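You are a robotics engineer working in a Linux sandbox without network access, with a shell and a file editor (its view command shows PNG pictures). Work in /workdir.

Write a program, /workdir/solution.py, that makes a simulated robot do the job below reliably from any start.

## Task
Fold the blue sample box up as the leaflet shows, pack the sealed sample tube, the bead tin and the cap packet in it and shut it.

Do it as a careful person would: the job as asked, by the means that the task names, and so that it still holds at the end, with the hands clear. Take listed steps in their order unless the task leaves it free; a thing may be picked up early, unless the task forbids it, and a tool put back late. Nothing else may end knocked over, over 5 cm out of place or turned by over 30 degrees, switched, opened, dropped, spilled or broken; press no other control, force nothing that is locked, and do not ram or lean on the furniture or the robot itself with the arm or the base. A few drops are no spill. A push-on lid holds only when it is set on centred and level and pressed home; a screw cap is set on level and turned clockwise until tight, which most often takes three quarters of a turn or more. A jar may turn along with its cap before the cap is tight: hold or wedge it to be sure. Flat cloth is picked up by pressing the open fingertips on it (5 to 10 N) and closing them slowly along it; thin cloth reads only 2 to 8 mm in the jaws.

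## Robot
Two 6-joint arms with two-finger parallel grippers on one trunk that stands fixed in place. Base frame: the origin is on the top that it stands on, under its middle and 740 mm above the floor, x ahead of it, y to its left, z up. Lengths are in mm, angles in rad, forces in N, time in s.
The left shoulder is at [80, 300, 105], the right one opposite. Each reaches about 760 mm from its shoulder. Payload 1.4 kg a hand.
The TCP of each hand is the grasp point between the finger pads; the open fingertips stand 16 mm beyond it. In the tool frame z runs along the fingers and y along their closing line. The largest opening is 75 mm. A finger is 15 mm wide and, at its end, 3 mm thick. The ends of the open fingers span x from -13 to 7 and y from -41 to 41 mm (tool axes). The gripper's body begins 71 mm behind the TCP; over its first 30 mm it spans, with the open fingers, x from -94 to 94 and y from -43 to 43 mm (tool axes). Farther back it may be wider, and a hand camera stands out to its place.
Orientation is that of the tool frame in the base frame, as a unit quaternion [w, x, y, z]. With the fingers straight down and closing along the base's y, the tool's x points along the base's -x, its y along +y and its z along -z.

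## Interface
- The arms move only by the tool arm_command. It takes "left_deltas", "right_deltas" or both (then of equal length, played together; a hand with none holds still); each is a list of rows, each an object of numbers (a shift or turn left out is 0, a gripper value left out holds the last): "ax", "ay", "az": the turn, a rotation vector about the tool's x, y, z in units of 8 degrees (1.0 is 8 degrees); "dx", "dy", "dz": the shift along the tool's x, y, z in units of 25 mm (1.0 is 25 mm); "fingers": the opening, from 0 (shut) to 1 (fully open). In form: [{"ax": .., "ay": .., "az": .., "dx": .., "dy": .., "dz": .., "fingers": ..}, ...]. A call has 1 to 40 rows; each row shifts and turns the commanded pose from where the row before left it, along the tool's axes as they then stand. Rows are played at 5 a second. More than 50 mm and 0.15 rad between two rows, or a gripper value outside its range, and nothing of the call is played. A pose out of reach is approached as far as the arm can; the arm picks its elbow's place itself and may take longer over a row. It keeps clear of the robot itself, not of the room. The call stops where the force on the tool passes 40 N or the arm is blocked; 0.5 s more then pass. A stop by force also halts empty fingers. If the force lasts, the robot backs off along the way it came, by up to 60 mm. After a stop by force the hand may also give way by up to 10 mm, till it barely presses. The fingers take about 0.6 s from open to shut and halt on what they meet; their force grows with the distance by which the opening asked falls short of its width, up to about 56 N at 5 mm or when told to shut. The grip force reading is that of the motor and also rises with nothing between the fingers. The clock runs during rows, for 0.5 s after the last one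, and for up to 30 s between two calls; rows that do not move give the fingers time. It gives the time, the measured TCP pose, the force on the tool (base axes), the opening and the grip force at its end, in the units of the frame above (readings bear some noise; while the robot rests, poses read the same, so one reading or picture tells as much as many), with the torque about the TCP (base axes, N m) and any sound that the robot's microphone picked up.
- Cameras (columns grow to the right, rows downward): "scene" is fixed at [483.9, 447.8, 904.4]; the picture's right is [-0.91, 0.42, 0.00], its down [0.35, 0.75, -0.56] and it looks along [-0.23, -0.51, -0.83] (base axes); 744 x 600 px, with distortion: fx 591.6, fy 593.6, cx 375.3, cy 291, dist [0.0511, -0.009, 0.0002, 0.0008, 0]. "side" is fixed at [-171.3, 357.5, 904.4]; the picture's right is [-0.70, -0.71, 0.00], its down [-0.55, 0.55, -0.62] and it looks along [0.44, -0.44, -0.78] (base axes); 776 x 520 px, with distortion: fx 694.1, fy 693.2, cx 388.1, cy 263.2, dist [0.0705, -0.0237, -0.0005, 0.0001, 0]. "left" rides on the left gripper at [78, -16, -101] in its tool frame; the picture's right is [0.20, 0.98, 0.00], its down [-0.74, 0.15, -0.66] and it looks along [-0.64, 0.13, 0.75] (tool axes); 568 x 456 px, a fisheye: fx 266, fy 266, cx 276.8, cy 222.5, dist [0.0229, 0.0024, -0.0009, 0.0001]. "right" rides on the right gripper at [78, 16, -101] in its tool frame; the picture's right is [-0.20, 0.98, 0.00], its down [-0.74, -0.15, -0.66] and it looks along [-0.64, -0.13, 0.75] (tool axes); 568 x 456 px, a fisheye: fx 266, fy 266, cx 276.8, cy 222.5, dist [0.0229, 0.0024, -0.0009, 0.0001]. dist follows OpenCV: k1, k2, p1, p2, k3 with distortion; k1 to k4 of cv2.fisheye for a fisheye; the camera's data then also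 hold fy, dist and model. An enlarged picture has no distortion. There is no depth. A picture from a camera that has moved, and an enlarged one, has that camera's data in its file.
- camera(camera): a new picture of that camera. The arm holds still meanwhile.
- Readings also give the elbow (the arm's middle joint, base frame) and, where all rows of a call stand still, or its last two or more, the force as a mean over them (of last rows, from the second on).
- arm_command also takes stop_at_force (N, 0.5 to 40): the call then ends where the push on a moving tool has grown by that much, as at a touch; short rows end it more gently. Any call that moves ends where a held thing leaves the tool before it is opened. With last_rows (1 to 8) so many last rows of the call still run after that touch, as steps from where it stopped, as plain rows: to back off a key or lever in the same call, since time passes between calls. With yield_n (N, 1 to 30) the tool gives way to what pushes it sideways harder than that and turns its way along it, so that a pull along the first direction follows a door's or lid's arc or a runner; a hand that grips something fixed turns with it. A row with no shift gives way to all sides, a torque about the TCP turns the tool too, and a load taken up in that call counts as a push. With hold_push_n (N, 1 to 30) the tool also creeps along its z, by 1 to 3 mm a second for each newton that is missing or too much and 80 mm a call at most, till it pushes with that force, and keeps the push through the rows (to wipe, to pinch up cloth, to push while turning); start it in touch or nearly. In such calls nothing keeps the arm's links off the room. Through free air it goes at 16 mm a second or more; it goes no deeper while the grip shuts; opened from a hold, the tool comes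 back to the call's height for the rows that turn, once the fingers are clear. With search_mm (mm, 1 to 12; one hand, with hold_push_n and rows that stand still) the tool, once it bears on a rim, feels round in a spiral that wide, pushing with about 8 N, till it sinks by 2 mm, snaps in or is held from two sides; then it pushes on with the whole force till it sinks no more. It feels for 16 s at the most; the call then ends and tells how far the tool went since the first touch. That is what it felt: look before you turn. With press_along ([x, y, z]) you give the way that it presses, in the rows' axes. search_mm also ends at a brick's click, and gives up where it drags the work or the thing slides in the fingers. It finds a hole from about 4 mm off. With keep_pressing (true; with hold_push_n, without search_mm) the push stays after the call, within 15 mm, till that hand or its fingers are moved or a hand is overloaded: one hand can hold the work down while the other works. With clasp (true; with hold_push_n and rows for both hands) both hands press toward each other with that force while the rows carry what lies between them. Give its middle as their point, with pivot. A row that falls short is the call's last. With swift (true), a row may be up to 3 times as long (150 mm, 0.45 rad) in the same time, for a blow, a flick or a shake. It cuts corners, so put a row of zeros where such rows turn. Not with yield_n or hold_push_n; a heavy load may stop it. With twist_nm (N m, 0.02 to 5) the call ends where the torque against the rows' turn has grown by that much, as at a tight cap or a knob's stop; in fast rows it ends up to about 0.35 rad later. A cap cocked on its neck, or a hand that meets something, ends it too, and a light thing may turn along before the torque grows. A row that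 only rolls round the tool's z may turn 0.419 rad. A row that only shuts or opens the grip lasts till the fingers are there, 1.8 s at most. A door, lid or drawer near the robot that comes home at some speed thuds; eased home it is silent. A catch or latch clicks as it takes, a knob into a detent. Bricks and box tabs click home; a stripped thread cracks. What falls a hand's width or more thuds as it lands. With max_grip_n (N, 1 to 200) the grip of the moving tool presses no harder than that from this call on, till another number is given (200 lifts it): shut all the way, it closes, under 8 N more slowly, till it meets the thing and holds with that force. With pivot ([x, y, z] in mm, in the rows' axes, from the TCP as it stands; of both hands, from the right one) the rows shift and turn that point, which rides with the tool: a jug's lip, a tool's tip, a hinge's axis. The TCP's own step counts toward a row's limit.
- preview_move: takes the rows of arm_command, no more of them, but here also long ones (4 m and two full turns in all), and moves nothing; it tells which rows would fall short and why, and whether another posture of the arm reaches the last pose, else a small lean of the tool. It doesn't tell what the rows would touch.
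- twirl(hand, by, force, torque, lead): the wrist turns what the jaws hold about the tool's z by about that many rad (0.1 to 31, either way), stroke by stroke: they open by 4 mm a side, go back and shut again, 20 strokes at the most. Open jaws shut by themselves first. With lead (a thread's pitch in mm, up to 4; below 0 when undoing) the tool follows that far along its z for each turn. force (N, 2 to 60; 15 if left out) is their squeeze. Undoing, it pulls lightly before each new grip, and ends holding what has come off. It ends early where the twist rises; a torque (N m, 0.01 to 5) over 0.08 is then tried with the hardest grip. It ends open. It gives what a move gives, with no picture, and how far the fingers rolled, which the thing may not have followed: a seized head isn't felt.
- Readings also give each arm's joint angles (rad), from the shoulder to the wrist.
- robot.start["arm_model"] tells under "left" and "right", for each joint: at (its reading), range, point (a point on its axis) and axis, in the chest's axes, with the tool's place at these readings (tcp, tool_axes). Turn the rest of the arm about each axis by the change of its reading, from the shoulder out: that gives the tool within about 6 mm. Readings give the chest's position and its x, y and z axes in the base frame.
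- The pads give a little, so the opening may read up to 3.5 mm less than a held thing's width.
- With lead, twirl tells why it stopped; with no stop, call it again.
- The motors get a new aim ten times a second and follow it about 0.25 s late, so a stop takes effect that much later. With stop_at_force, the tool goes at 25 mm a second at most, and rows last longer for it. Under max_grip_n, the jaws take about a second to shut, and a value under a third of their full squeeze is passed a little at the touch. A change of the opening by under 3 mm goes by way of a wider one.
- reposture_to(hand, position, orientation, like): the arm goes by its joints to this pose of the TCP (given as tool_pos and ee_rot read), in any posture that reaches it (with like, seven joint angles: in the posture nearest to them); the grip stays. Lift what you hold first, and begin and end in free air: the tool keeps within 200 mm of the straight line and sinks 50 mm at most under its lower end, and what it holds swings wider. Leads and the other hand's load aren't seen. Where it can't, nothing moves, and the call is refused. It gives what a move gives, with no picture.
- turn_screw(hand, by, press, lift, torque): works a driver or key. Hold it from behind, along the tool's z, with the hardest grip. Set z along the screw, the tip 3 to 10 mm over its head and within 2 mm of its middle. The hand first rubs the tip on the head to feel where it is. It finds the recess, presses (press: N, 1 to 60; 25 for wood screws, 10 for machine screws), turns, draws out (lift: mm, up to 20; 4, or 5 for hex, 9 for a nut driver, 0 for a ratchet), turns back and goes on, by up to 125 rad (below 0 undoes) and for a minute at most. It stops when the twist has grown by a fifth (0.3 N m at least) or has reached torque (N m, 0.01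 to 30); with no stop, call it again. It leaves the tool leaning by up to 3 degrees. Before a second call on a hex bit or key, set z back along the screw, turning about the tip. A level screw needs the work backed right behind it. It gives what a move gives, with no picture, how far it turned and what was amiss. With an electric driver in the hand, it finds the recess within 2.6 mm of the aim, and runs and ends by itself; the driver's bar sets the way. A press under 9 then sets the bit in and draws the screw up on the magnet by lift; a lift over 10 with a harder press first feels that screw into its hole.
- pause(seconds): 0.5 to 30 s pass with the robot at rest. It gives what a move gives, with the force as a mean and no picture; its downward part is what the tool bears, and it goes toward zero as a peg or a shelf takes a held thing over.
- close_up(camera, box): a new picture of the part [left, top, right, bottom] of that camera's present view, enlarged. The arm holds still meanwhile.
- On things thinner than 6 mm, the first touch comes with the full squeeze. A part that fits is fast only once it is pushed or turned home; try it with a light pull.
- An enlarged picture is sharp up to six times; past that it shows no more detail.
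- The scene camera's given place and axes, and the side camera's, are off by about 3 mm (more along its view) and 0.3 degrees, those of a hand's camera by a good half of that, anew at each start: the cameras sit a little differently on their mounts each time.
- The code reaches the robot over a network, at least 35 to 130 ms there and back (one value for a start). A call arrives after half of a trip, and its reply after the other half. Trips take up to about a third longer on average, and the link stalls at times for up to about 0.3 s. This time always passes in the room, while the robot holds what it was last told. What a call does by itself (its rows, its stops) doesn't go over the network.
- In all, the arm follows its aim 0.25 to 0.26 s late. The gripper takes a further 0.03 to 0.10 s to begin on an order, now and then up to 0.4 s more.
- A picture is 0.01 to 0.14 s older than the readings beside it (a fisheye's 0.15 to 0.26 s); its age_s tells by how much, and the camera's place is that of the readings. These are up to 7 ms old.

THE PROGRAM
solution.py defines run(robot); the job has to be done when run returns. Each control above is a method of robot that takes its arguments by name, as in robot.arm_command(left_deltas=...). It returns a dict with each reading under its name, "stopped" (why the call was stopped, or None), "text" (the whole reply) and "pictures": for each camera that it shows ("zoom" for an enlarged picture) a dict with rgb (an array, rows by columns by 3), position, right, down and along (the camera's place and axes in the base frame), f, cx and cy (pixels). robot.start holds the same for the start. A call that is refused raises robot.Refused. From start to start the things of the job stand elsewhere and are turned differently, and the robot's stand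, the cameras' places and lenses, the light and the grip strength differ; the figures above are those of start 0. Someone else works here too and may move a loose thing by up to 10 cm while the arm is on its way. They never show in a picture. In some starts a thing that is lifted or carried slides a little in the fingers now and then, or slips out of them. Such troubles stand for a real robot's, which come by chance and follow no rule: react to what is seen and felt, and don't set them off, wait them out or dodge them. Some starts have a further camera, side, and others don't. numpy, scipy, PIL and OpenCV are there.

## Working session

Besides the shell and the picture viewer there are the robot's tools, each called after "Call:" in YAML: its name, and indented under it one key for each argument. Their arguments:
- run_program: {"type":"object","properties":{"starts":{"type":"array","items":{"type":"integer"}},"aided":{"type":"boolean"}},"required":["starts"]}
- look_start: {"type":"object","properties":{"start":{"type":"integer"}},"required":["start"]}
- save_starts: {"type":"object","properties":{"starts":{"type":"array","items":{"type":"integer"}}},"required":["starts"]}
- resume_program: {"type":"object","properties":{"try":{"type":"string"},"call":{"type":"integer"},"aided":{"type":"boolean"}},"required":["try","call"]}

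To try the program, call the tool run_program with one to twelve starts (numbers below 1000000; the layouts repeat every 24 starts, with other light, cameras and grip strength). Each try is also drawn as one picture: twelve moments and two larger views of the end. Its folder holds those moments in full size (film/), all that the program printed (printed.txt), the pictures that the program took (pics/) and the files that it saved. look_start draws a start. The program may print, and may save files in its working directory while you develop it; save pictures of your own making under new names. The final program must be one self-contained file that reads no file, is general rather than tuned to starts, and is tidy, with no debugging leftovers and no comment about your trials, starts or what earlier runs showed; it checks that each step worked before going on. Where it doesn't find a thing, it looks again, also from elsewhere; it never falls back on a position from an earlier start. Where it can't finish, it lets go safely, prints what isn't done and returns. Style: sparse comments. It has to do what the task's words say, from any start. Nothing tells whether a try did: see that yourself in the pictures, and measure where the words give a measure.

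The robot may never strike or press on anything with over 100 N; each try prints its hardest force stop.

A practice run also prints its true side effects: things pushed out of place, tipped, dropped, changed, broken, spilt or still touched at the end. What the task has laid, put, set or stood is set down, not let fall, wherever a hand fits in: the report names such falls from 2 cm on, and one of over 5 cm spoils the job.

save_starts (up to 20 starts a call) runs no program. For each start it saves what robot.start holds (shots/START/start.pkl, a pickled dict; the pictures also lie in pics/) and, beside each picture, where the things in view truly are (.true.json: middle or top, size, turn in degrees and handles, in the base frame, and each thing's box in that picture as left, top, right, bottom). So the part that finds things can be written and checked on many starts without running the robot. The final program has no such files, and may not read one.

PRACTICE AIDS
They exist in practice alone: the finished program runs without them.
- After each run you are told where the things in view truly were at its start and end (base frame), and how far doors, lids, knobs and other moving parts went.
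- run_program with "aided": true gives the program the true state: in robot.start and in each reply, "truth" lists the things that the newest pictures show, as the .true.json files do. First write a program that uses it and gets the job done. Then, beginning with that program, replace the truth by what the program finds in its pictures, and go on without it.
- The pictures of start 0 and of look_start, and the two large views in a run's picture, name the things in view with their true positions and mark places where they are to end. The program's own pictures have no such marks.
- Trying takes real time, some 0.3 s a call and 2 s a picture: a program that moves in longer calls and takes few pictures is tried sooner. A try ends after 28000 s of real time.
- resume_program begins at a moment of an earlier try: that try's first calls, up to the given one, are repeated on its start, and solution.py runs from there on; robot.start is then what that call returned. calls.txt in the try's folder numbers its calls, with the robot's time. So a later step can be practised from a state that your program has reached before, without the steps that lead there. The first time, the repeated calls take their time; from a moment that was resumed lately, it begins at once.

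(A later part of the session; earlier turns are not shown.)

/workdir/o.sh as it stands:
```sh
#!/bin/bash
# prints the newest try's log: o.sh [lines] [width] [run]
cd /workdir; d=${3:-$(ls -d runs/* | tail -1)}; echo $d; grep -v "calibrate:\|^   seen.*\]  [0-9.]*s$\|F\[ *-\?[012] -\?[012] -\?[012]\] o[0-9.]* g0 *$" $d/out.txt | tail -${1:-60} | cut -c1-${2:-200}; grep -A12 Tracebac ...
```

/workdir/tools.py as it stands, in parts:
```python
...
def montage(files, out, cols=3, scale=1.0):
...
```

Call:
run_program:
  starts: [9,1]
  aided: true

```text
start 9: the program crashed; ended at 209 s after 111 calls; force stops 0; side effects: none; picture: runs/032_start9/film.png
truly, at the start (base frame, mm): blue sample box middle [269.0, -196.0, 2.0], turned -176.0 degrees; sealed sample tube middle [282.0, 241.0, 21.0], turned -37.0 degrees; blue sample box inside top [269.0, -197.0, 3.0], turned -176.0 degrees; bead tin middle [191.0, 189.0, 18.0], turned -37.0 degrees; cap packet middle [258.0, 139.0, 18.0], turned -33.0 degrees; blue sample box left back ear middle [377.0, -279.0, 2.0], turned to 0.0 degrees (shut 90.0, open 0.0); blue sample box left lid wing middle [374.0, -368.0, 2.0], turned to 0.0 degrees (shut 90.0, open 0.0); blue sample box left side middle [372.0, -189.0, 2.0], turned to 0.0 degrees (shut 90.0, open 0.0); blue sample box back wall middle [275.0, -286.0, 2.0], turned to -0.0 degrees (shut 90.0, open 0.0); blue sample box lid middle [281.0, -372.0, 2.0], turned to 0.0 degrees (shut 90.0, open 0.0); sample board middle [251.0, 200.0, 7.0], turned -37.0 degrees; blue sample box lid flap middle [286.0, -452.0, 2.0], turned to 0.0 degrees (shut 90.0, open 0.0); blue sample box left front ear middle [365.0, -96.0, 2.0], turned to -0.0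 degrees (shut 90.0, open 0.0); blue sample box right lid wing middle [188.0, -380.0, 2.0], turned to 0.0 degrees (shut 90.0, open 0.0); blue sample box right back ear middle [172.0, -292.0, 2.0], turned to 0.0 degrees (shut 90.0, open 0.0); blue sample box front wall middle [263.0, -105.0, 2.0], turned to -0.0 degrees (shut 90.0, open 0.0)
truly, at the end (base frame, mm): blue sample box middle [334.0, -219.0, 2.0], turned 173.0 degrees; sealed sample tube middle [282.0, 241.0, 21.0], turned -37.0 degrees; blue sample box inside top [334.0, -221.0, 3.0], turned 173.0 degrees; bead tin middle [191.0, 189.0, 18.0], turned -37.0 degrees; cap packet middle [258.0, 139.0, 18.0], turned -33.0 degrees; blue sample box right side middle [234.0, -208.0, 11.0], turned to 25.7 degrees (shut 90.0, open 0.0); blue sample box right front ear middle [244.0, -116.0, 11.0], turned to 0.4 degrees (shut 90.0, open 0.0); blue sample box front wall middle [344.0, -129.0, 2.0], turned to 0.4 degrees (shut 90.0, open 0.0); blue sample box wall top middle [347.0, -104.0, 2.0], turned to -0.0 degrees (shut 90.0, open 0.0); blue sample box right back ear middle [223.0, -297.0, 11.0], turned to 0.3 degrees (shut 90.0, open 0.0); blue sample box inner wall middle [350.0, -80.0, 2.0], turned to -0.0 degrees (shut 90.0, open 0.0); blue sample box back wall middle [323.0, -310.0, 2.0], turned to -0.0 degrees (shut 90.0, open 0.0); blue sample box left side middle [420.0, -229.0, 22.0], turned to 75.1 degrees (shut 90.0, open 0.0); blue sample box left front ear middle [431.0, -137.0, 22.0], turned to -0.2 degrees (shut 90.0, open 0.0); sample board middle [251.0, 200.0, 7.0], turned -37.0 degrees; blue sample box left back ear middle [410.0, -319.0, 22.0], turned to -0.1 degrees (shut 90.0, open 0.0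)
truly, parts that move: blue sample box left back ear turns from 90 (shut) to 0 (open) degrees: 0 at the start, -0.1 to 0.2 on the way, -0.1 at the end; blue sample box left lid wing turns from 90 (shut) to 0 (open) degrees: 0 at the start, 0 to 0 on the way, 0 at the end; blue sample box left side turns from 90 (shut) to 0 (open) degrees: 0 at the start, 0 to 132.7 on the way, 75.1 at the end; blue sample box back wall turns from 90 (shut) to 0 (open) degrees: -0 at the start, -0 to 0.3 on the way, -0 at the end; blue sample box lid turns from 90 (shut) to 0 (open) degrees: 0 at the start, -0.2 to 0 on the way, 0 at the end; blue sample box lid flap turns from 90 (shut) to 0 (open) degrees: 0 at the start, 0 to 0 on the way, 0 at the end; blue sample box left front ear turns from 90 (shut) to 0 (open) degrees: -0 at the start, -0.3 to -0 on the way, -0.2 at the end; blue sample box right lid wing turns from 90 (shut) to 0 (open) degrees: 0 at the start, 0 to 0.1 on the way, 0.1 at the end
Traceback (most recent call last):
  File "solution.py", line 1259, in run
    steps(begin(robot), "survey", "raise_sides", "turn_ears")
    ~~~~~^^^^^^^^^^^^^^^^^^^^^^^^^^^^^^^^^^^^^^^^^^^^^^^^^^^^
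  File "solution.py", line 1248, in steps
    say("=====", name); getattr(job, name)(); save(job, name)
                        ~~~~~~~~~~~~~~~~~~^^
  File "solution.py", line 1101, in raise_sides
    left.remove(self.raise_panel(plans, 76, 146))
                ~~~~~~~~~~~~~~~~^^^^^^^^^^^^^^^^
  File "solution.py", line 1076, in raise_panel
    raise Trouble(f"the panel {name} does not stay up")
<run_path>.Trouble: the panel side+ does not stay up

start 1: the program ran to its end; ended at 310 s after 155 calls; force stops 0; side effects: none; picture: runs/032_start1/film.png
truly, at the start (base frame, mm): blue sample box middle [244.0, 209.0, 2.0], turned 14.0 degrees; sealed sample tube middle [257.0, -151.0, 21.0], turned -170.0 degrees; blue sample box inside top [244.0, 210.0, 3.0], turned 14.0 degrees; bead tin middle [281.0, -49.0, 18.0], turned -170.0 degrees; cap packet middle [199.0, -65.0, 18.0], turned -166.0 degrees; blue sample box right back ear middle [322.0, 322.0, 2.0], turned to 0.0 degrees (shut 90.0, open 0.0); blue sample box right side middle [344.0, 234.0, 2.0], turned to 0.0 degrees (shut 90.0, open 0.0); blue sample box right lid wing middle [290.0, 405.0, 2.0], turned to 0.0 degrees (shut 90.0, open 0.0); blue sample box right front ear middle [367.0, 144.0, 2.0], turned to -0.0 degrees (shut 90.0, open 0.0); blue sample box back wall middle [222.0, 297.0, 2.0], turned to -0.0 degrees (shut 90.0, open 0.0); blue sample box lid middle [201.0, 380.0, 2.0], turned to 0.0 degrees (shut 90.0, open 0.0); blue sample box front wall middle [267.0, 121.0, 2.0], turned to -0.0 degrees (shut 90.0, open 0.0); blue sample box wall top middle [273.0, 97.0, 2.0], turned to -0.0 degrees (shut 90.0, open 0.0); box leaflet middle [577.0, 93.0, 133.0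], turned -88.0 degrees; sample board middle [248.0, -101.0, 7.0], turned -170.0 degrees; blue sample box inner wall middle [279.0, 73.0, 2.0], turned to 0.0 degrees (shut 90.0, open 0.0)
truly, at the end (base frame, mm): blue sample box middle [297.0, 194.0, 2.0], turned 1.0 degrees; sealed sample tube middle [257.0, -151.0, 21.0], turned -170.0 degrees; blue sample box inside top [297.0, 196.0, 3.0], turned 1.0 degrees; bead tin middle [281.0, -49.0, 18.0], turned -170.0 degrees; cap packet middle [199.0, -65.0, 18.0], turned -166.0 degrees; blue sample box left front ear middle [234.0, 131.0, 31.0], turned to 97.1 degrees (shut 90.0, open 0.0); blue sample box back wall middle [296.0, 285.0, 2.0], turned to -0.1 degrees (shut 90.0, open 0.0); blue sample box lid middle [295.0, 371.0, 2.0], turned to 0.2 degrees (shut 90.0, open 0.0); blue sample box front wall middle [298.0, 104.0, 2.0], turned to -0.0 degrees (shut 90.0, open 0.0); blue sample box wall top middle [298.0, 79.0, 2.0], turned to 1.3 degrees (shut 90.0, open 0.0); blue sample box left back ear middle [230.0, 261.0, 30.0], turned to 85.7 degrees (shut 90.0, open 0.0); blue sample box right back ear middle [363.0, 259.0, 31.0], turned to 94.4 degrees (shut 90.0, open 0.0); blue sample box left side middle [208.0, 194.0, 22.0], turned to 70.5 degrees (shut 90.0, open 0.0); blue sample box inner wall middle [298.0, 54.0, 2.0], turned to -0.0 degrees (shut 90.0, open 0.0); blue sample box right lid wing middle [388.0, 374.0, 2.0], turned to 0.1 degrees (shut 90.0, open 0.0); blue sample box left lid wing middle [202.0, 372.0, 2.0], turned to 0.1 degrees (shut 90.0, open 0.0)
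truly, parts that move: blue sample box right back ear turns from 90 (shut) to 0 (open) degrees: 0 at the start, -3.4 to 161 on the way, 94.4 at the end; blue sample box right side turns from 90 (shut) to 0 (open) degrees: 0 at the start, 0 to 136.1 on the way, 68 at the end; blue sample box right lid wing turns from 90 (shut) to 0 (open) degrees: 0 at the start, 0 to 0.1 on the way, 0.1 at the end; blue sample box right front ear turns from 90 (shut) to 0 (open) degrees: -0 at the start, -3.4 to 170.2 on the way, 101.8 at the end; blue sample box back wall turns from 90 (shut) to 0 (open) degrees: -0 at the start, -1.1 to 0.2 on the way, -0.1 at the end; blue sample box lid turns from 90 (shut) to 0 (open) degrees: 0 at the start, -0.2 to 0.9 on the way, 0.2 at the end; blue sample box front wall turns from 90 (shut) to 0 (open) degrees: -0 at the start, -0.2 to 0.5 on the way, -0 at the end; blue sample box wall top turns from 90 (shut) to 0 (open) degrees: -0 at the start, -0 to 1.5 on the way, 1.3 at the end
```

```bash
cd /workdir && ls -l --time-style=full-iso runs/03[23]*/{calls.txt,out.txt,film.png} | cut -c30-; stat -c '%w %n' runs/03[23]*/out.txt; ./o.sh 150 190 runs/032_start9
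```

```text
221 1970-01-01 00:00:00.000000000 +0000 runs/032_start1/calls.txt
001 1970-01-01 00:00:00.000000000 +0000 runs/032_start1/film.png
527 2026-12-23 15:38:10.737105614 +0000 runs/032_start1/out.txt
269 1970-01-01 00:00:00.000000000 +0000 runs/032_start9/calls.txt
921 1970-01-01 00:00:00.000000000 +0000 runs/032_start9/film.png
758 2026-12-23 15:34:47.853912609 +0000 runs/032_start9/out.txt
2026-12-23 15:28:04.173930738 +0000 runs/032_start1/out.txt
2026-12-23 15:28:07.957930568 +0000 runs/032_start9/out.txt
runs/032_start9
===== survey
SAVED survey call 17 box 269 -196 -176 z2 t0 
===== raise_sides
station ('side-', 40, 1) [ 266.9 -187.  -176.2] margin 0.41 crowd 3
33.7 #21 stroke:1083 |r [-93.3 39.9 0.5] d[-1.1 -0.1 -0.9] r[0.1 0. 0. ] F[ 5 -2 21] o74.4 g0  
37.7 #22 stroke:1087 |r [-84.1 41.4 6.9] d[ 1.8 1.4 -4.9] r[ 0.4 -0.5 -0.1] F[ 0 -1 25] o61.2 g12 box 270 -196 -176 z2 t0 side-=29  
42.3 #23 wait  
44.4 #24 stroke:1094 |r [-91.7 40.7 54.8] d[ 0.6 0.7 -0.2] r[ 0.2 -0.1 -0.2] F[1 0 0] o74.9 g0 side-=11  
   seen ['right', 'scene'] [651 530] [ 267.9 -187.1 -176.3]  !side- 19(11) 0.1s
   scan side- -6..44 -> 12 score 122 true 11.3
47.1 #28 stroke:1083 |r [-92. 38.6 -0.7] d[-0.3 -1.4 -2.1] r[-0.2 -0. -0.2] F[ 3 -3 22] o74.4 g0  
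53.1 #29 stroke:1087 |r [-77.8 37.5 12.2] d[-0.9 -2.5 -5.7] r[-1.1 0.2 0. ] F[-6 1 14] o38.6 g14 box 255 -197 -176 z2 t0 side-=43  
55.6 #30 stroke:1094 |r [-91. 40.7 56.2] d[0.8 0.7 1.2] r[ 0.2 -0.1 -0.3] F[ 2 0 -1] o74.6 g0 box 252 -199 -176 z2 t0 side-=25  
   seen ['right', 'scene'] [636 502] [ 249.8 -190.1 -176.1]  !side- 29(25) 0.1s
   scan side- 5..53 -> 25 score 105 true 25.2
58.5 #34 stroke:1083 |r [-89.7 40.1 -0.8] d[-0.8 0.1 -2.2] r[ 0. 0.3 -0.2] F[ 3 -2 19] o74.4 g0  
62.9 #35 stroke:1087 |r [-78.9 41. 6.4] d[ 0.2 1. -4.9] r[ 0.1 0.2 -0.3] F[-1 0 22] o50.9 g7 side-=58  
67.5 #36 wait  
69.5 #37 stroke:1094 |r [-89. 40.1 55.2] d[-0. 0.1 0.2] r[-0. -0.1 0.2] F[1 0 0] o74.4 g0 box 251 -199 -176 z2 t0 side-=31  
   seen ['right', 'scene'] [671 431] [ 248.3 -190.4 -176. ]  !side- 52(31) 0.3s
   scan side- 19..87 -> 31 score 100 true 30.8
72.5 #41 stroke:1083 |r [-88.5 41.4 -0.6] d[-1.4 1.4 -2. ] r[-0.1 0.2 -0.1] F[ 3 -2 21] o74.2 g0  
75.7 #42 stroke:1087 |r [-74.4 41.4 3.6] d[ 4.9 1.4 -4.5] r[ 0.2 -1.4 -0.4] F[-1 0 23] o42.5 g2 box 253 -199 -176 z2 t0 side-=77  
80.3 #43 wait side-=97  
82.4 #44 stroke:1094 |r [-87.5 41.3 56. ] d[-0.3 1.3 1. ] r[-0. 0.1 -0.2] F[1 1 0] o74.9 g0 box 252 -199 -176 z2 t0 side-=53  
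   scan side- 25..87 -> 55 score 83 true 53.4
85.4 #48 stroke:1083 |r [-77.5 40. 0. ] d[-1.3 -0. -1.4] r[ 0.1 0.3 -0.1] F[ 3 -1 17] o74.6 g0  
89.2 #49 stroke:1091 |r [-52.1 40.2 5.4] d[-2.1 0.2 -3.6] r[-0.2 0.9 -0.2] F[-3 0 13] o25.9 g0 box 254 -199 -176 z2 t0 side-=133  
93.9 #50 wait  
96.1 #51 stroke:1094 |r [-74.9 40.6 56.2] d[1.4 0.6 1.2] r[ 0.1 -0.1 -0. ] F[1 0 0] o74.9 g0 box 251 -200 -176 z2 t0 side-=76  
   seen ['right', 'scene'] [594 449] [ 248.6 -191.1 -176. ]  !side- 73(76) 0.1s
   scan side- 48..100 -> 76 score 52 true 76.3
station ('side+', -40, -1) [ 248.7 -191.1 -176.1] margin 0.18 crowd 4
101.6 #57 stroke:1083 |r [ 97.4 -38.7 0.6] d[ 5.1 1.3 -0.8] r[-0. -1.2 -0. ] F[-1 -3 21] o74.6 g0  
105.5 #58 stroke:1087 |r [ 90.9 -38. 10.3] d[ 4.9 2. -1.5] r[ 0.4 -0.9 0.2] F[ 1 -3 25] o63.4 g12 side+=29  
110.2 #59 wait  
112.2 #60 stroke:1094 |r [ 94. -40.9 55.5] d[ 1.7 -0.9 0.5] r[-0. -0.3 0.2] F[0 0 0] o74.9 g0 side+=12  
   seen ['right', 'scene'] [573 471] [ 247.7 -191.5 -175.9]  !side+ 19(12) 0.1s
   scan side+ -6..44 -> 14 score 88 true 11.7
115.0 #64 stroke:1083 |r [ 98.2 -39.1 -0.1] d[ 6.5 0.9 -1.5] r[ 0.2 -1.6 -0.2] F[ 2 -1 17] o74.9 g0  
120.5 #65 stroke:1087 |r [ 81.3 -40.2 14.8] d[ 4.6 -0.2 -3. ] r[-0.2 -1.4 0.5] F[4 2 7] o46.8 g2 box 260 -200 -177 z1 t0 side+=50  
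125.2 #66 wait box 271 -199 -178 z2 t0 side+=37  
127.6 #67 stroke:1094 |r [ 91. -41.6 57. ] d[-0.6 -1.6 2. ] r[-0.2 -0.1 0. ] F[0 0 0] o74.9 g0 box 272 -200 -178 z2 t0 side+=26  
   seen ['right', 'scene'] [571 487] [ 268.8 -191.5 -177.8]  !side+ 29(26) 0.1s
   scan side+ 6..54 -> 28 score 84 true 25.6
130.6 #71 stroke:1083 |r [ 94.5 -40.2 -0.1] d[ 5.9 -0.2 -1.5] r[-0.2 -1.5 -0.2] F[ 2 -3 17] o74.9 g0  
134.2 #72 stroke:1087 |r [ 88.6 -39.8 8.3] d[ 9.4 0.2 -2.2] r[ 0.1 -2.2 0.1] F[ 2 -1 17] o49.7 g5 box 274 -200 -178 z2 t0 side+=53  
138.8 #73 wait box 282 -201 -179 z2 t0 side+=44  
140.9 #74 stroke:1094 |r [ 89. -40.6 56. ] d[ 0.4 -0.6 1. ] r[-0.3 -0.5 0.3] F[0 0 0] o74.9 g0 box 284 -203 -179 z2 t0 side+=25  
   seen ['right', 'scene'] [570 375] [ 280.7 -194.3 -179.3]  !side+ 53(25) 0.3s
   scan side+ 20..86 -> 26 score 81 true 25.4
144.2 #78 stroke:1083 |r [ 95.9 -40.1 -0.7] d[ 7.3 -0.1 -2.1] r[-0.2 -1.8 0.1] F[ 3 -2 17] o74.9 g0  
147.8 #79 stroke:1087 |r [ 88.9 -40.7 8. ] d[ 9.6 -0.7 -2.6] r[-0.3 -2.5 -0.1] F[ 3 -1 12] o45.8 g2 box 288 -204 180 z2 t0 side+=49  
152.4 #80 wait box 294 -205 179 z2 t0 side+=43  
154.4 #81 stroke:1094 |r [ 88.6 -41.9 56. ] d[-0. -1.9 1. ] r[-0.3 -0.3 0. ] F[-1 2 0] o74.4 g0 box 297 -207 179 z2 t0 side+=26  
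   seen ['right', 'scene'] [559 372] [ 293.4 -198.5 -181.2]  !side+ 53(26) 0.3s
   scan side+ 20..86 -> 26 score 81 true 25.7
157.7 #85 stroke:1083 |r [ 97.3 -40. -0.7] d[ 8.7 -0. -2.1] r[-0.1 -2.1 0.2] F[ 2 -2 15] o74.4 g0  
161.3 #86 stroke:1087 |r [ 89.7 -40.4 7.8] d[10.4 -0.4 -2.8] r[-0.1 -2.8 -0.2] F[ 1 -1 11] o45.8 g4 box 299 -207 178 z2 t0 side+=51  
165.9 #87 wait box 305 -208 178 z2 t0 side+=46  
167.9 #88 stroke:1094 |r [ 89.8 -40.4 54.6] d[ 1.1 -0.4 -0.4] r[-0.2 -0.4 0.3] F[ 1 -1 -1] o74.9 g0 box 308 -210 177 z2 t0 side+=26  
   seen ['right', 'scene'] [554 368] [ 304.6 -202.2 -182.8]  !side+ 53(26) 0.3s
   scan side+ 20..86 -> 26 score 73 true 25.7
171.2 #92 stroke:1083 |r [ 96.7 -39.5 -0.9] d[ 8.1 0.5 -2.3] r[-0. -1.9 -0.1] F[ 1 0 14] o74.9 g0  
175.1 #93 stroke:1087 |r [ 89. -40. 7.1] d[ 9.7 -0. -3.5] r[-0.1 -2.8 -0. ] F[ 2 -1 9] o42.2 g2 box 314 -212 176 z2 t0 side+=47  
179.7 #94 wait box 317 -212 176 z2 t0 side+=44  
181.7 #95 stroke:1094 |r [ 89.2 -40.1 55.1] d[ 0.5 -0.1 0.1] r[-0.1 -0.1 0.4] F[ 0 0 -2] o74.9 g0 box 319 -214 176 z2 t0 side+=26  
   seen ['right', 'scene'] [548 371] [ 315.6 -205.5 -184.3]  !side+ 53(26) 0.3s
   scan side+ 20..86 -> 26 score 63 true 25.8
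185.0 #99 stroke:1083 |r [ 95.8 -40. -1. ] d[ 7.4 -0.1 -2.4] r[ 0. -1.8 0.1] F[ 1 -2 15] o74.9 g0  
188.6 #100 stroke:1087 |r [ 88.6 -40.6 7.3] d[ 9.5 -0.6 -3.2] r[-0.3 -2.6 -0. ] F[ 2 -2 16] o45.6 g6 box 323 -215 175 z2 t0 side+=49  
193.2 #101 wait box 328 -216 174 z2 t0 side+=42  
195.3 #102 stroke:1094 |r [ 88.9 -41.1 54.9] d[ 0.4 -1.1 -0.1] r[-0.3 -0.4 0.1] F[0 0 0] o74.6 g0 box 330 -217 174 z2 t0 side+=26  
   seen ['right', 'scene'] [519 347] [ 326.4 -209.4 -186.1]  !side+ 53(26) 0.4s
   scan side+ 21..87 -> 27 score 60 true 25.8
198.6 #106 stroke:1083 |r [ 96.3 -40.8 -1.5] d[ 7.8 -0.8 -2.9] r[-0. -2.1 0. ] F[ 1 -2 17] o74.6 g0  
202.4 #107 stroke:1087 |r [ 88.4 -41.1 7.1] d[ 9.2 -1.1 -3.4] r[-0.4 -2.5 -0. ] F[ 0 -3 18] o47.8 g6 box 333 -218 174 z2 t0 side+=50  
207.0 #108 wait  
209.1 #109 stroke:1094 |r [ 88.6 -40.5 55.7] d[-0. -0.5 0.7] r[-0. -0.2 0.4] F[ 0 0 -1] o74.9 g0 box 334 -219 173 z2 t0 side+=26  
   seen ['right', 'scene'] [510 340] [ 330.4 -211.3 -186.6]  !side+ 53(26) 0.3s
   scan side+ 20..86 -> 26 score 57 true 25.7
  File "solution.py", line 1248, in steps
    say("=====", name); getattr(job, name)(); save(job, name)
                        ~~~~~~~~~~~~~~~~~~^^
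  File "solution.py", line 1101, in raise_sides
    left.remove(self.raise_panel(plans, 76, 146))
15:38:30
```

```bash
cd /workdir && grep -v "seen" runs/032_start1/out.txt | cut -c1-200 | sed -n 7,200p | grep -v "calibrate" | grep -v "F\[ *-\?[012] -\?[012] -\?[012]\] o[0-9.]* g0 *$"
```

```text
SAVED survey call 17 box 244 209 14 z2 t0 
===== raise_sides
station ('side+', 0, -1) [241.6 208.7  14.2] margin 0.43 crowd 13
30.5 #21 stroke:1083 |l [94.2 1. -0.1] d[ 2. 1. -1.5] r[ 0.4 -0.5 0.4] F[-3 -3 18] o74.6 g0  
34.0 #22 stroke:1087 |l [85.2 2.4 8.2] d[-0.7 2.4 -3.6] r[0.7 0.2 0.6] F[ 1 -2 25] o63.2 g8 box 246 209 14 z2 t0 side+=29  
38.6 #23 wait  
40.6 #24 stroke:1094 |l [93.2 1. 56.5] d[0.9 1. 1.5] r[ 0.2 -0.1 0.1] F[-1 0 0] o74.9 g0 side+=11  
   scan side+ -6..44 -> 8 score 107 true 11.3
43.3 #28 stroke:1083 |l [94.2 0.4 -0.6] d[ 2.3 0.4 -2. ] r[ 0.2 -0.5 0.2] F[-2 -1 15] o74.6 g0  
48.9 #29 stroke:1087 |l [80.9 1. 15. ] d[ 2.8 1. -2.7] r[ 0.3 -0.9 0.4] F[ 2 -2 20] o50.2 g4 box 246 210 14 z2 t0 side+=63  
53.5 #30 wait  
55.9 #31 stroke:1094 |l [92.2 0.9 55.7] d[0.3 0.9 0.7] r[ 0.3 -0.4 0.3] F[-1 1 0] o74.9 g0 box 243 209 14 z2 t0 side+=32  
   scan side+ 4..50 -> 28 score 96 true 32.3
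58.7 #35 stroke:1083 |l [89.6 -0.2 -0.1] d[ 3.1 -0.2 -1.5] r[ 0.3 -0.5 -0.1] F[ 0 -3 17] o74.6 g0  
62.1 #36 stroke:1087 |l [71. 1.9 2.2] d[-8.2 1.9 -5.1] r[0.3 1.9 0.4] F[ 0 -4 26] o37.2 g3 box 244 210 14 z2 t0 side+=83  
66.7 #37 wait side+=95  
69.0 #38 stroke:1094 |l [86.4 0.4 55.3] d[-0.2 0.4 0.3] r[ 0.3 -0.1 0.1] F[0 0 0] o74.9 g0 side+=52  
   scan side+ 26..86 -> 54 score 73 true 52.5
72.1 #42 stroke:1083 |l [79.5 -0.5 -0.3] d[ 2.9 -0.5 -1.7] r[ 0.2 -0.6 0.2] F[-4 -2 16] o74.6 g0  
76.0 #43 stroke:1091 |l [55. 1.1 6.9] d[ 4.8 1.1 -2.1] r[ 0.3 -1.6 0.7] F[-2 -2 20] o25.5 g3 box 247 211 14 z2 t0 side+=136 fore+=-2 hind+=-2  
80.6 #44 wait  
82.8 #45 stroke:1094 |l [76.4 0.6 55.6] d[-0.3 0.6 0.6] r[ 0.3 -0.2 0.5] F[0 1 0] o74.6 g0 box 246 211 14 z2 t0 side+=78  
   scan side+ 47..99 -> 79 score 53 true 78.4
station ('side-', -40, 1) [243.8 210.8  14.3] margin 0.14 crowd 14
88.3 #51 stroke:1083 |l [-94.5 -39.2 0.2] d[-2.2 0.8 -1.2] r[0.4 0.7 0. ] F[ 2 -2 20] o74.6 g0  
92.2 #52 stroke:1087 |l [-88.4 -37.1 10.4] d[-2.5 2.9 -1.4] r[ 0.7 1. -0.1] F[ 0 -2 24] o65.0 g12 box 245 211 14 z2 t0 side-=31  
96.9 #53 wait  
98.9 #54 stroke:1094 |l [-91.3 -39.6 54.9] d[ 1. 0.4 -0.1] r[0.3 0.1 0.2] F[ 0 1 -1] o74.9 g0 side-=13  
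   scan side- -6..44 -> 14 score 78 true 12.6
101.7 #58 stroke:1083 |l [-93.6 -38.8 -0.6] d[-2.1 1.2 -2. ] r[0.2 0.8 0.3] F[ 1 -1 18] o74.9 g0  
107.2 #59 stroke:1087 |l [-73.3 -38.9 8.9] d[ 3.1 1.1 -8.6] r[-0.1 -0.3 -1.3] F[-3 1 7] o27.0 g0 box 257 216 16 z2 t0 side-=19  
109.6 #60 stroke:1094 |l [-90.8 -40.1 54.9] d[ 0.7 -0.1 -0.1] r[0. 0.1 0.3] F[ 1 0 -1] o74.9 g0 box 259 218 16 z2 t0  
   scan side- 7..55 -> 19 score 72 true 19.2
112.7 #64 stroke:1083 |l [-93.7 -38.5 -0.9] d[-3.3 1.5 -2.3] r[0.3 1. 0.3] F[-2 -2 17] o74.9 g0  
117.6 #65 stroke:1087 |l [-81.2 -38.4 12.8] d[-3.9 1.6 -2.2] r[0.4 1.4 0.3] F[-2 -2 17] o52.0 g4 box 258 218 16 z2 t0 side-=69  
122.2 #66 wait box 273 226 19 z2 t0 side-=46  
124.4 #67 stroke:1094 |l [-89. -40.8 53.8] d[ 1.4 -0.8 -1.2] r[-0.1 -0.1 -0.1] F[0 0 1] o74.6 g0 box 274 227 19 z2 t0 side-=32  
   scan side- 13..53 -> 33 score 66 true 32.1
127.2 #71 stroke:1083 |l [-89.3 -38.8 -1. ] d[-2.8 1.2 -2.4] r[0.5 1. 0.3] F[-1 -1 19] o74.6 g0  
129.9 #72 stroke:1087 |l [-75.9 -38.3 2.3] d[ 3.7 1.7 -4.1] r[ 0.5 -0.8 -0.1] F[ 1 0 22] o44.7 g4 box 273 227 19 z2 t0 side-=76  
134.5 #73 wait side-=92  
136.5 #74 stroke:1094 |l [-86.3 -38.7 54.3] d[ 0.3 1.3 -0.7] r[0.2 0.2 0. ] F[0 0 0] o74.9 g0 side-=51  
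   scan side- 26..86 -> 52 score 53 true 50.7
139.5 #78 stroke:1083 |l [-81.1 -38. -1.2] d[-3.4 2. -2.6] r[0.5 1. 0.2] F[-2 -1 15] o74.9 g0  
143.6 #79 stroke:1091 |l [-57.4 -38.1 6.9] d[-6.6 1.9 -2.1] r[0.3 2.4 0.1] F[-4 1 12] o25.0 g2 box 271 227 19 z2 t0 side-=135  
148.2 #80 wait fore-=-2 hind-=-2  
150.7 #81 stroke:1094 |l [-76.9 -39.3 55.2] d[0.9 0.7 0.2] r[ 0.3 -0.1 0.1] F[ 0 1 -1] o74.9 g0 box 272 227 19 z2 t0 side-=78  
   scan side- 45..99 -> 77 score 28 true 77.9
SAVED raise_sides call 83 box 272 227 19 z2 t0 side-=78 side+=78 
===== turn_ears
164.9 #87 carry:1039 |l [85.2 14. 23.6] d[-0.5 2. 0.9] r[ 0.1 -0.2 -0. ] F[-1 0 0] o2.1 g50  
169.5 #88 carry:1043 |l [106.4 -56.4 67.9] d[0. 0.9 0.7] r[ 0.2 -0. 0.2] F[0 0 0] o36.1 g0 box 296 194 1 z2 t0  
station 0 [292.3 194.7   0.6] margin 0.10 crowd 5
177.4 #91 turn_ears:1121 |l [ -1.2 124.4 76.3] d[-1.1 1.2 0.9] r[0.5 0.1 0.1] F[0 0 1] o0.0 g34  
185.2 #95 hold_down:1107 |r [ -4.8 -107.7 -4.8] d[ -4.7 -7.7 -10.4] r[-2.3 1.1 -0.1] F[-2 -1 32] o74.9 g0  
186.4 #96 turn_ear:1134 |l [106.9 77.8 51. ] d[0.3 1.4 0.6] r[ 0.3 -0.2 0.1] F[-1 0 0] o0.0 g34 rim=2  
191.7 #98 turn_ear:1138 |l [77.1 51.4 23.6] d[6.3 5.5 1.1] r[ 1.6 -1.5 -0.1] F[0 1 0] o0.0 g34 hind+=9 side+=101  
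197.3 #99 wait  
199.5 #100 turn_ear:1141 |l [64.7 86.6 59.5] d[0.4 0.5 0.7] r[-0.2 -0. 0.1] F[ 0 0 -1] o0.0 g34 side+=79  
   scan hind+ -5..117 -> 11 score 8 true 10.5
201.6 #103 turn_ear:1134 |l [100.7 80.2 52.8] d[ 0.1 -0.2 1. ] r[-0.2 -0.3 0.1] F[-1 1 -1] o0.0 g34  
206.9 #105 turn_ear:1138 |l [74.1 40.5 21.7] d[-2.4 4.6 0.4] r[1.1 0.2 0. ] F[-2 1 0] o0.0 g34 hind+=161 side+=70  
212.5 #106 wait  
214.8 #107 turn_ear:1141 |l [61. 83.4 59.9] d[-0.2 1.9 0.9] r[0.2 0.2 0. ] F[1 0 1] o0.0 g34 hind+=94  
   scan hind+ 6..116 -> 110 score -2 true 94.5
217.2 #110 turn_ear:1134 |l [-105.8 78.5 51.5] d[1.6 2.1 1.9] r[0.3 0.2 0. ] F[1 0 1] o0.0 g34  
222.4 #112 turn_ear:1138 |l [-70.8 50.5 23.7] d[1. 4.8 1. ] r[ 1.4 -0.4 0.3] F[1 1 0] o0.0 g35 hind-=147 side-=76  
228.1 #113 wait  
230.3 #114 turn_ear:1141 |l [-65. 87.6 59.2] d[ 0.2 1.5 -0. ] r[0.2 0.1 0.1] F[ 0 0 -1] o0.0 g34 hind-=86 side-=75  
   scan hind- -5..117 -> 85 score 1 true 85.8
233.2 #117 let_go:1110 |r [ 0.1 -122.4 54.3] d[ 0.1 0.8 -1.1] r[-0.1 0.1 -0. ] F[0 1 0] o74.9 g0 box 297 195 1 z2 t0  
234.5 #118 turn_ears:1121 |r [ 0.8 -122.4 73.9] d[ 0.8 0.8 -1.6] r[-0.2 0.1 -0.2] F[-1 -1 -1] o0.0 g36  
239.0 #122 hold_down:1107 |l [ -4.7 104.4 2. ] d[-4.7 4.4 -3.6] r[ 1. 0.9 -0.2] F[-1 0 22] o74.6 g0  
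240.2 #123 turn_ear:1134 |r [109.5 -81. 48.2] d[ 1.3 0.2 -1.7] r[ 0.1 0.2 -0.2] F[-1 -2 0] o0.0 g36  
245.5 #125 turn_ear:1138 |r [ 69.3 -44.9 23.3] d[-0.1 -3.7 0.3] r[-0.6 -0. -0. ] F[-1 -3 -1] o0.0 g36 fore+=152  
251.1 #126 wait  
253.3 #127 turn_ear:1141 |r [ 60.5 -87.1 60.5] d[0.6 0.3 0.5] r[ 0.1 -0.1 -0. ] F[-1 0 0] o0.0 g36 fore+=89  
   scan fore+ -5..117 -> 85 score 2 true 89.2
255.2 #130 turn_ear:1134 |r [ 62.5 -90.9 59.2] d[-0.7 0.5 -0.5] r[-0.1 0.1 -0.2] F[2 2 1] o0.0 g36  
258.7 #131 turn_ear:1138 |r [ 76.8 -33.4 22.2] d[-0.2 -2. 0.6] r[-0.2 0.2 -0.1] F[-3 -2 0] o0.0 g36 fore+=166  
264.3 #132 wait  
266.6 #133 turn_ear:1141 |r [ 58.2 -82.4 59.3] d[ 0. -0.3 -1.6] r[-0.1 -0.2 -0.4] F[-2 -2 -1] o0.0 g36 fore+=99  
   scan fore+ 80..116 -> 80 score 0 true 98.9
268.3 #136 turn_ear:1134 |r [ 68.6 -93.2 59. ] d[ 0.5 0.7 -1.2] r[-0. -0.1 -0.2] F[1 1 0] o0.0 g36  
272.0 #137 turn_ear:1138 |r [ 78.8 -32.2 21.7] d[-0.3 -1.2 0. ] r[-0.3 0.2 -0.1] F[-2 -2 0] o0.0 g36 fore+=170  
277.6 #138 wait  
279.9 #139 turn_ear:1141 |r [ 62.4 -81.5 63.1] d[1.1 0.5 0.8] r[-0. -0.2 -0.2] F[-1 -1 -1] o0.0 g36 fore+=102 side+=68  
   scan fore+ 75..117 -> 105 score 1 true 101.8
282.1 #142 turn_ear:1134 |r [-109.9 -81.3 47.5] d[-0.1 -0.3 -0.7] r[-0.2 0.1 0.1] F[0 1 0] o0.0 g36  
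287.4 #144 turn_ear:1138 |r [-71.8 -44.2 23.1] d[-0.5 -3.5 -0.2] r[-0.6 0.1 -0.2] F[ 0 -3 0] o0.0 g35 fore-=151  
293.0 #145 wait side-=73  
295.2 #146 turn_ear:1141 |r [-61. -87.1 59.9] d[ 0.8 0.3 -1. ] r[ 0.2 0. -0.4] F[-1 -1 0] o0.0 g36 fore-=88 side-=72  
   scan fore- -5..115 -> 85 score 3 true 87.7
296.8 #149 turn_ear:1134 |r [-65.5 -90.5 60. ] d[ 0.5 0.5 -0.9] r[ 0.1 0.1 -0.4] F[ 1 1 -1] o0.0 g36  
300.2 #150 turn_ear:1138 |r [-76.8 -34. 22.7] d[ 1.1 -1.3 0.5] r[-0.3 -0.3 -0.2] F[ 0 -2 0] o0.0 g35 fore-=163  
305.9 #151 wait  
308.1 #152 turn_ear:1141 |r [-61.1 -81.3 61. ] d[ 0.3 0.9 -1.3] r[ 0.2 0. -0.4] F[0 0 0] o0.0 g36 box 297 194 1 z2 t0 fore-=97  
   scan fore- 81..117 -> 99 score 1 true 97.1
SAVED turn_ears call 155 box 297 194 1 z2 t0 fore-=97 hind-=86 hind+=94 side-=70 
```

View /workdir/runs/032_start1/film.png

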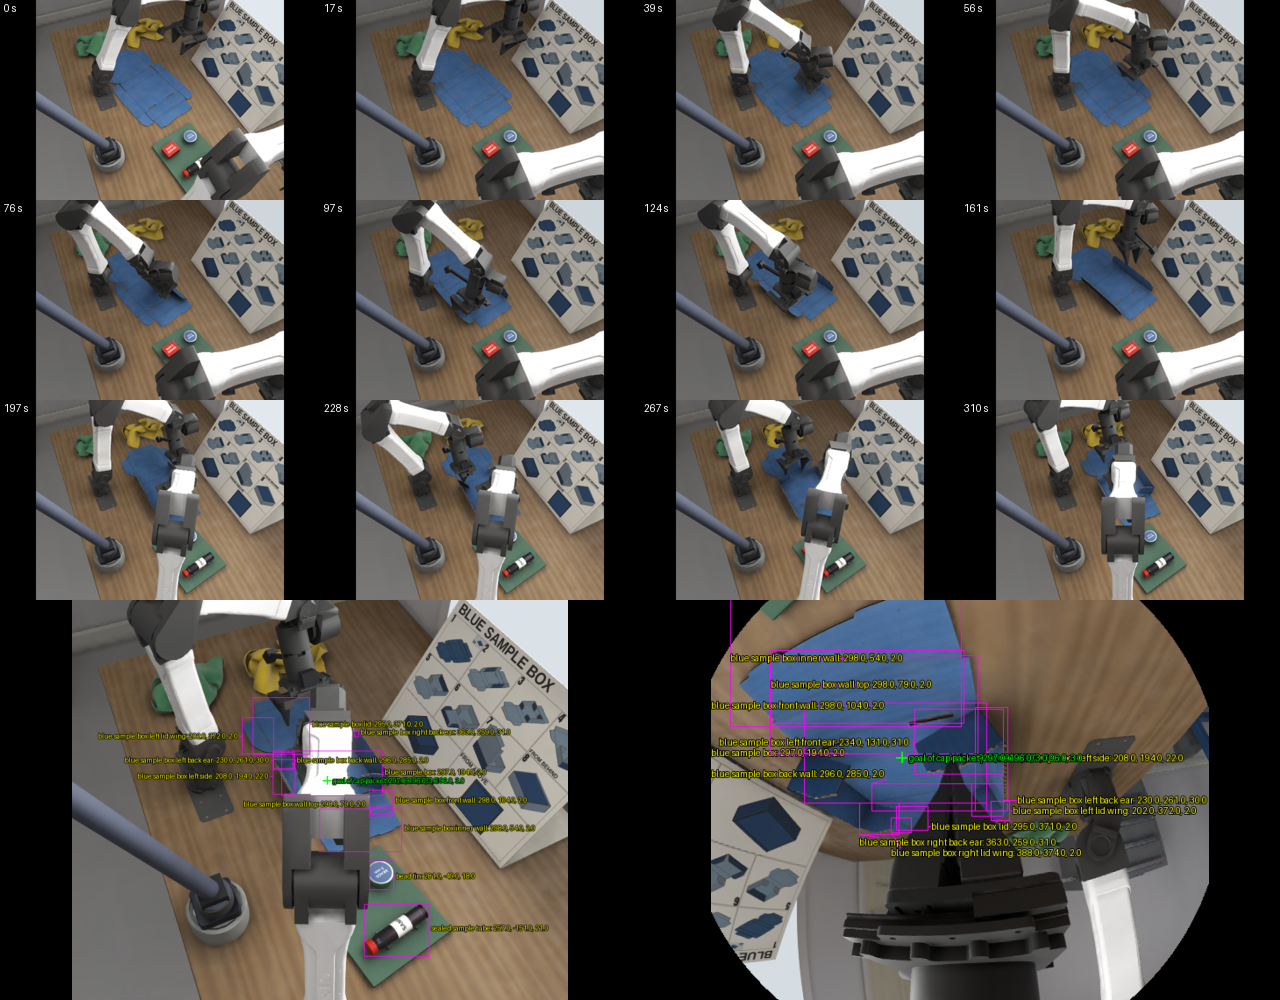

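```bash
cd /workdir && cat tools.py; ls runs/032_start1/pics | grep png | tail -32 | tr '\n' ' '; sed -n 100,112p runs/032_start1/calls.txt | cut -c1-150
```

```text
import cv2, numpy as np, sys, glob, json, pickle
def montage(files, out, cols=3, scale=1.0):
    ims=[cv2.imread(f) if isinstance(f,str) else f for f in files]
    ims=[cv2.resize(i,None,fx=scale,fy=scale,interpolation=cv2.INTER_AREA if scale<1 else cv2.INTER_CUBIC) for i in ims]
    h=max(i.shape[0] for i in ims); w=max(i.shape[1] for i in ims)
    rows=(len(ims)+cols-1)//cols
    M=np.zeros((rows*h,cols*w,3),np.uint8)
    for k,i in enumerate(ims):
        r,c=divmod(k,cols); M[r*h:r*h+i.shape[0],c*w:c*w+i.shape[1]]=i
        if isinstance(files[k],str):
            cv2.putText(M,'/'.join(files[k].split('/')[-3:]),(c*w+3,r*h+14),0,0.45,(0,255,255),1)
    cv2.imwrite(out,M)
def load(png):
    c=json.load(open(png[:-4]+'.json'))
    for k in ('position','right','down','along'): c[k]=np.array(c[k],float)
    c['rgb']=cv2.imread(png)[:,:,::-1].copy()
    return c
def project(c,P):
    P=np.asarray(P,float)-c['position']
    x,y,z=P@c['right'],P@c['down'],P@c['along']
    fy=c.get('fy',c['f']); m=c.get('model')
    if m=='fisheye':
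        r=np.hypot(x,y)+1e-9; t=np.arctan2(r,z); k=c['dist']
        d=t*(1+k[0]*t**2+k[1]*t**4+k[2]*t**6+k[3]*t**8)
        u,v=d*x/r,d*y/r
    else:
        u,v=x/z,y/z
        if m=='radial':
            k1,k2,p1,p2,k3=c['dist']; r2=u*u+v*v; g=1+k1*r2+k2*r2**2+k3*r2**3
            u,v=u*g+2*p1*u*v+p2*(r2+2*u*u), v*g+p1*(r2+2*v*v)+2*p2*u*v
    return np.stack([c['f']*u+c['cx'],fy*v+c['cy']],-1)
def rectify(c,centre,yaw,xr,yr,z,res):
    xs=np.arange(xr[0],xr[1],1/res); ys=np.arange(yr[1],yr[0],-1/res)
    X,Y=np.meshgrid(xs,ys); a=np.radians(yaw)
    P=np.stack([centre[0]+X*np.cos(a)-Y*np.sin(a),centre[1]+X*np.sin(a)+Y*np.cos(a),X*0+z],-1)
    uv=project(c,P).astype(np.float32)
    return cv2.remap(c['rgb'],uv[...,0],uv[...,1],cv2.INTER_CUBIC)
085_left.png 086_zoom.png 093_left.png 094_zoom.png 101_left.png 102_zoom.png 106_left.png 110_left.png 111_zoom.png 115_right.png 119_left.png 124_left.png 125_zoom.png 127_left.png 132_left.png 133_zoom.png 135_left.png 140_left.png 141_zoom.png 145_left.png 150_right.png 155_right.png 156_zoom.png 161_right.png 163_zoom.png 168_right.png 169_zoom.png 172_right.png 176_right.png 177_zoom.png 183_right.png 184_zoom.png 100 199.5 s arm_command
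101 199.6 s camera
102 199.8 s close_up
103 201.6 s arm_command
104 201.7 s camera
105 206.9 s arm_command
106 212.5 s pause
107 214.8 s arm_command
108 214.9 s camera
109 215.0 s close_up
110 217.2 s arm_command
111 217.3 s camera
112 222.4 s arm_command
```

```bash
cd /workdir && python3 -c "
from tools import *
d='runs/032_start1/pics/'
montage([d+f for f in ['119_left.png','132_left.png','140_left.png','161_right.png','183_right.png','184_zoom.png']],'tmp/m.png',3,0.95)"
```

```text
(no output)
```

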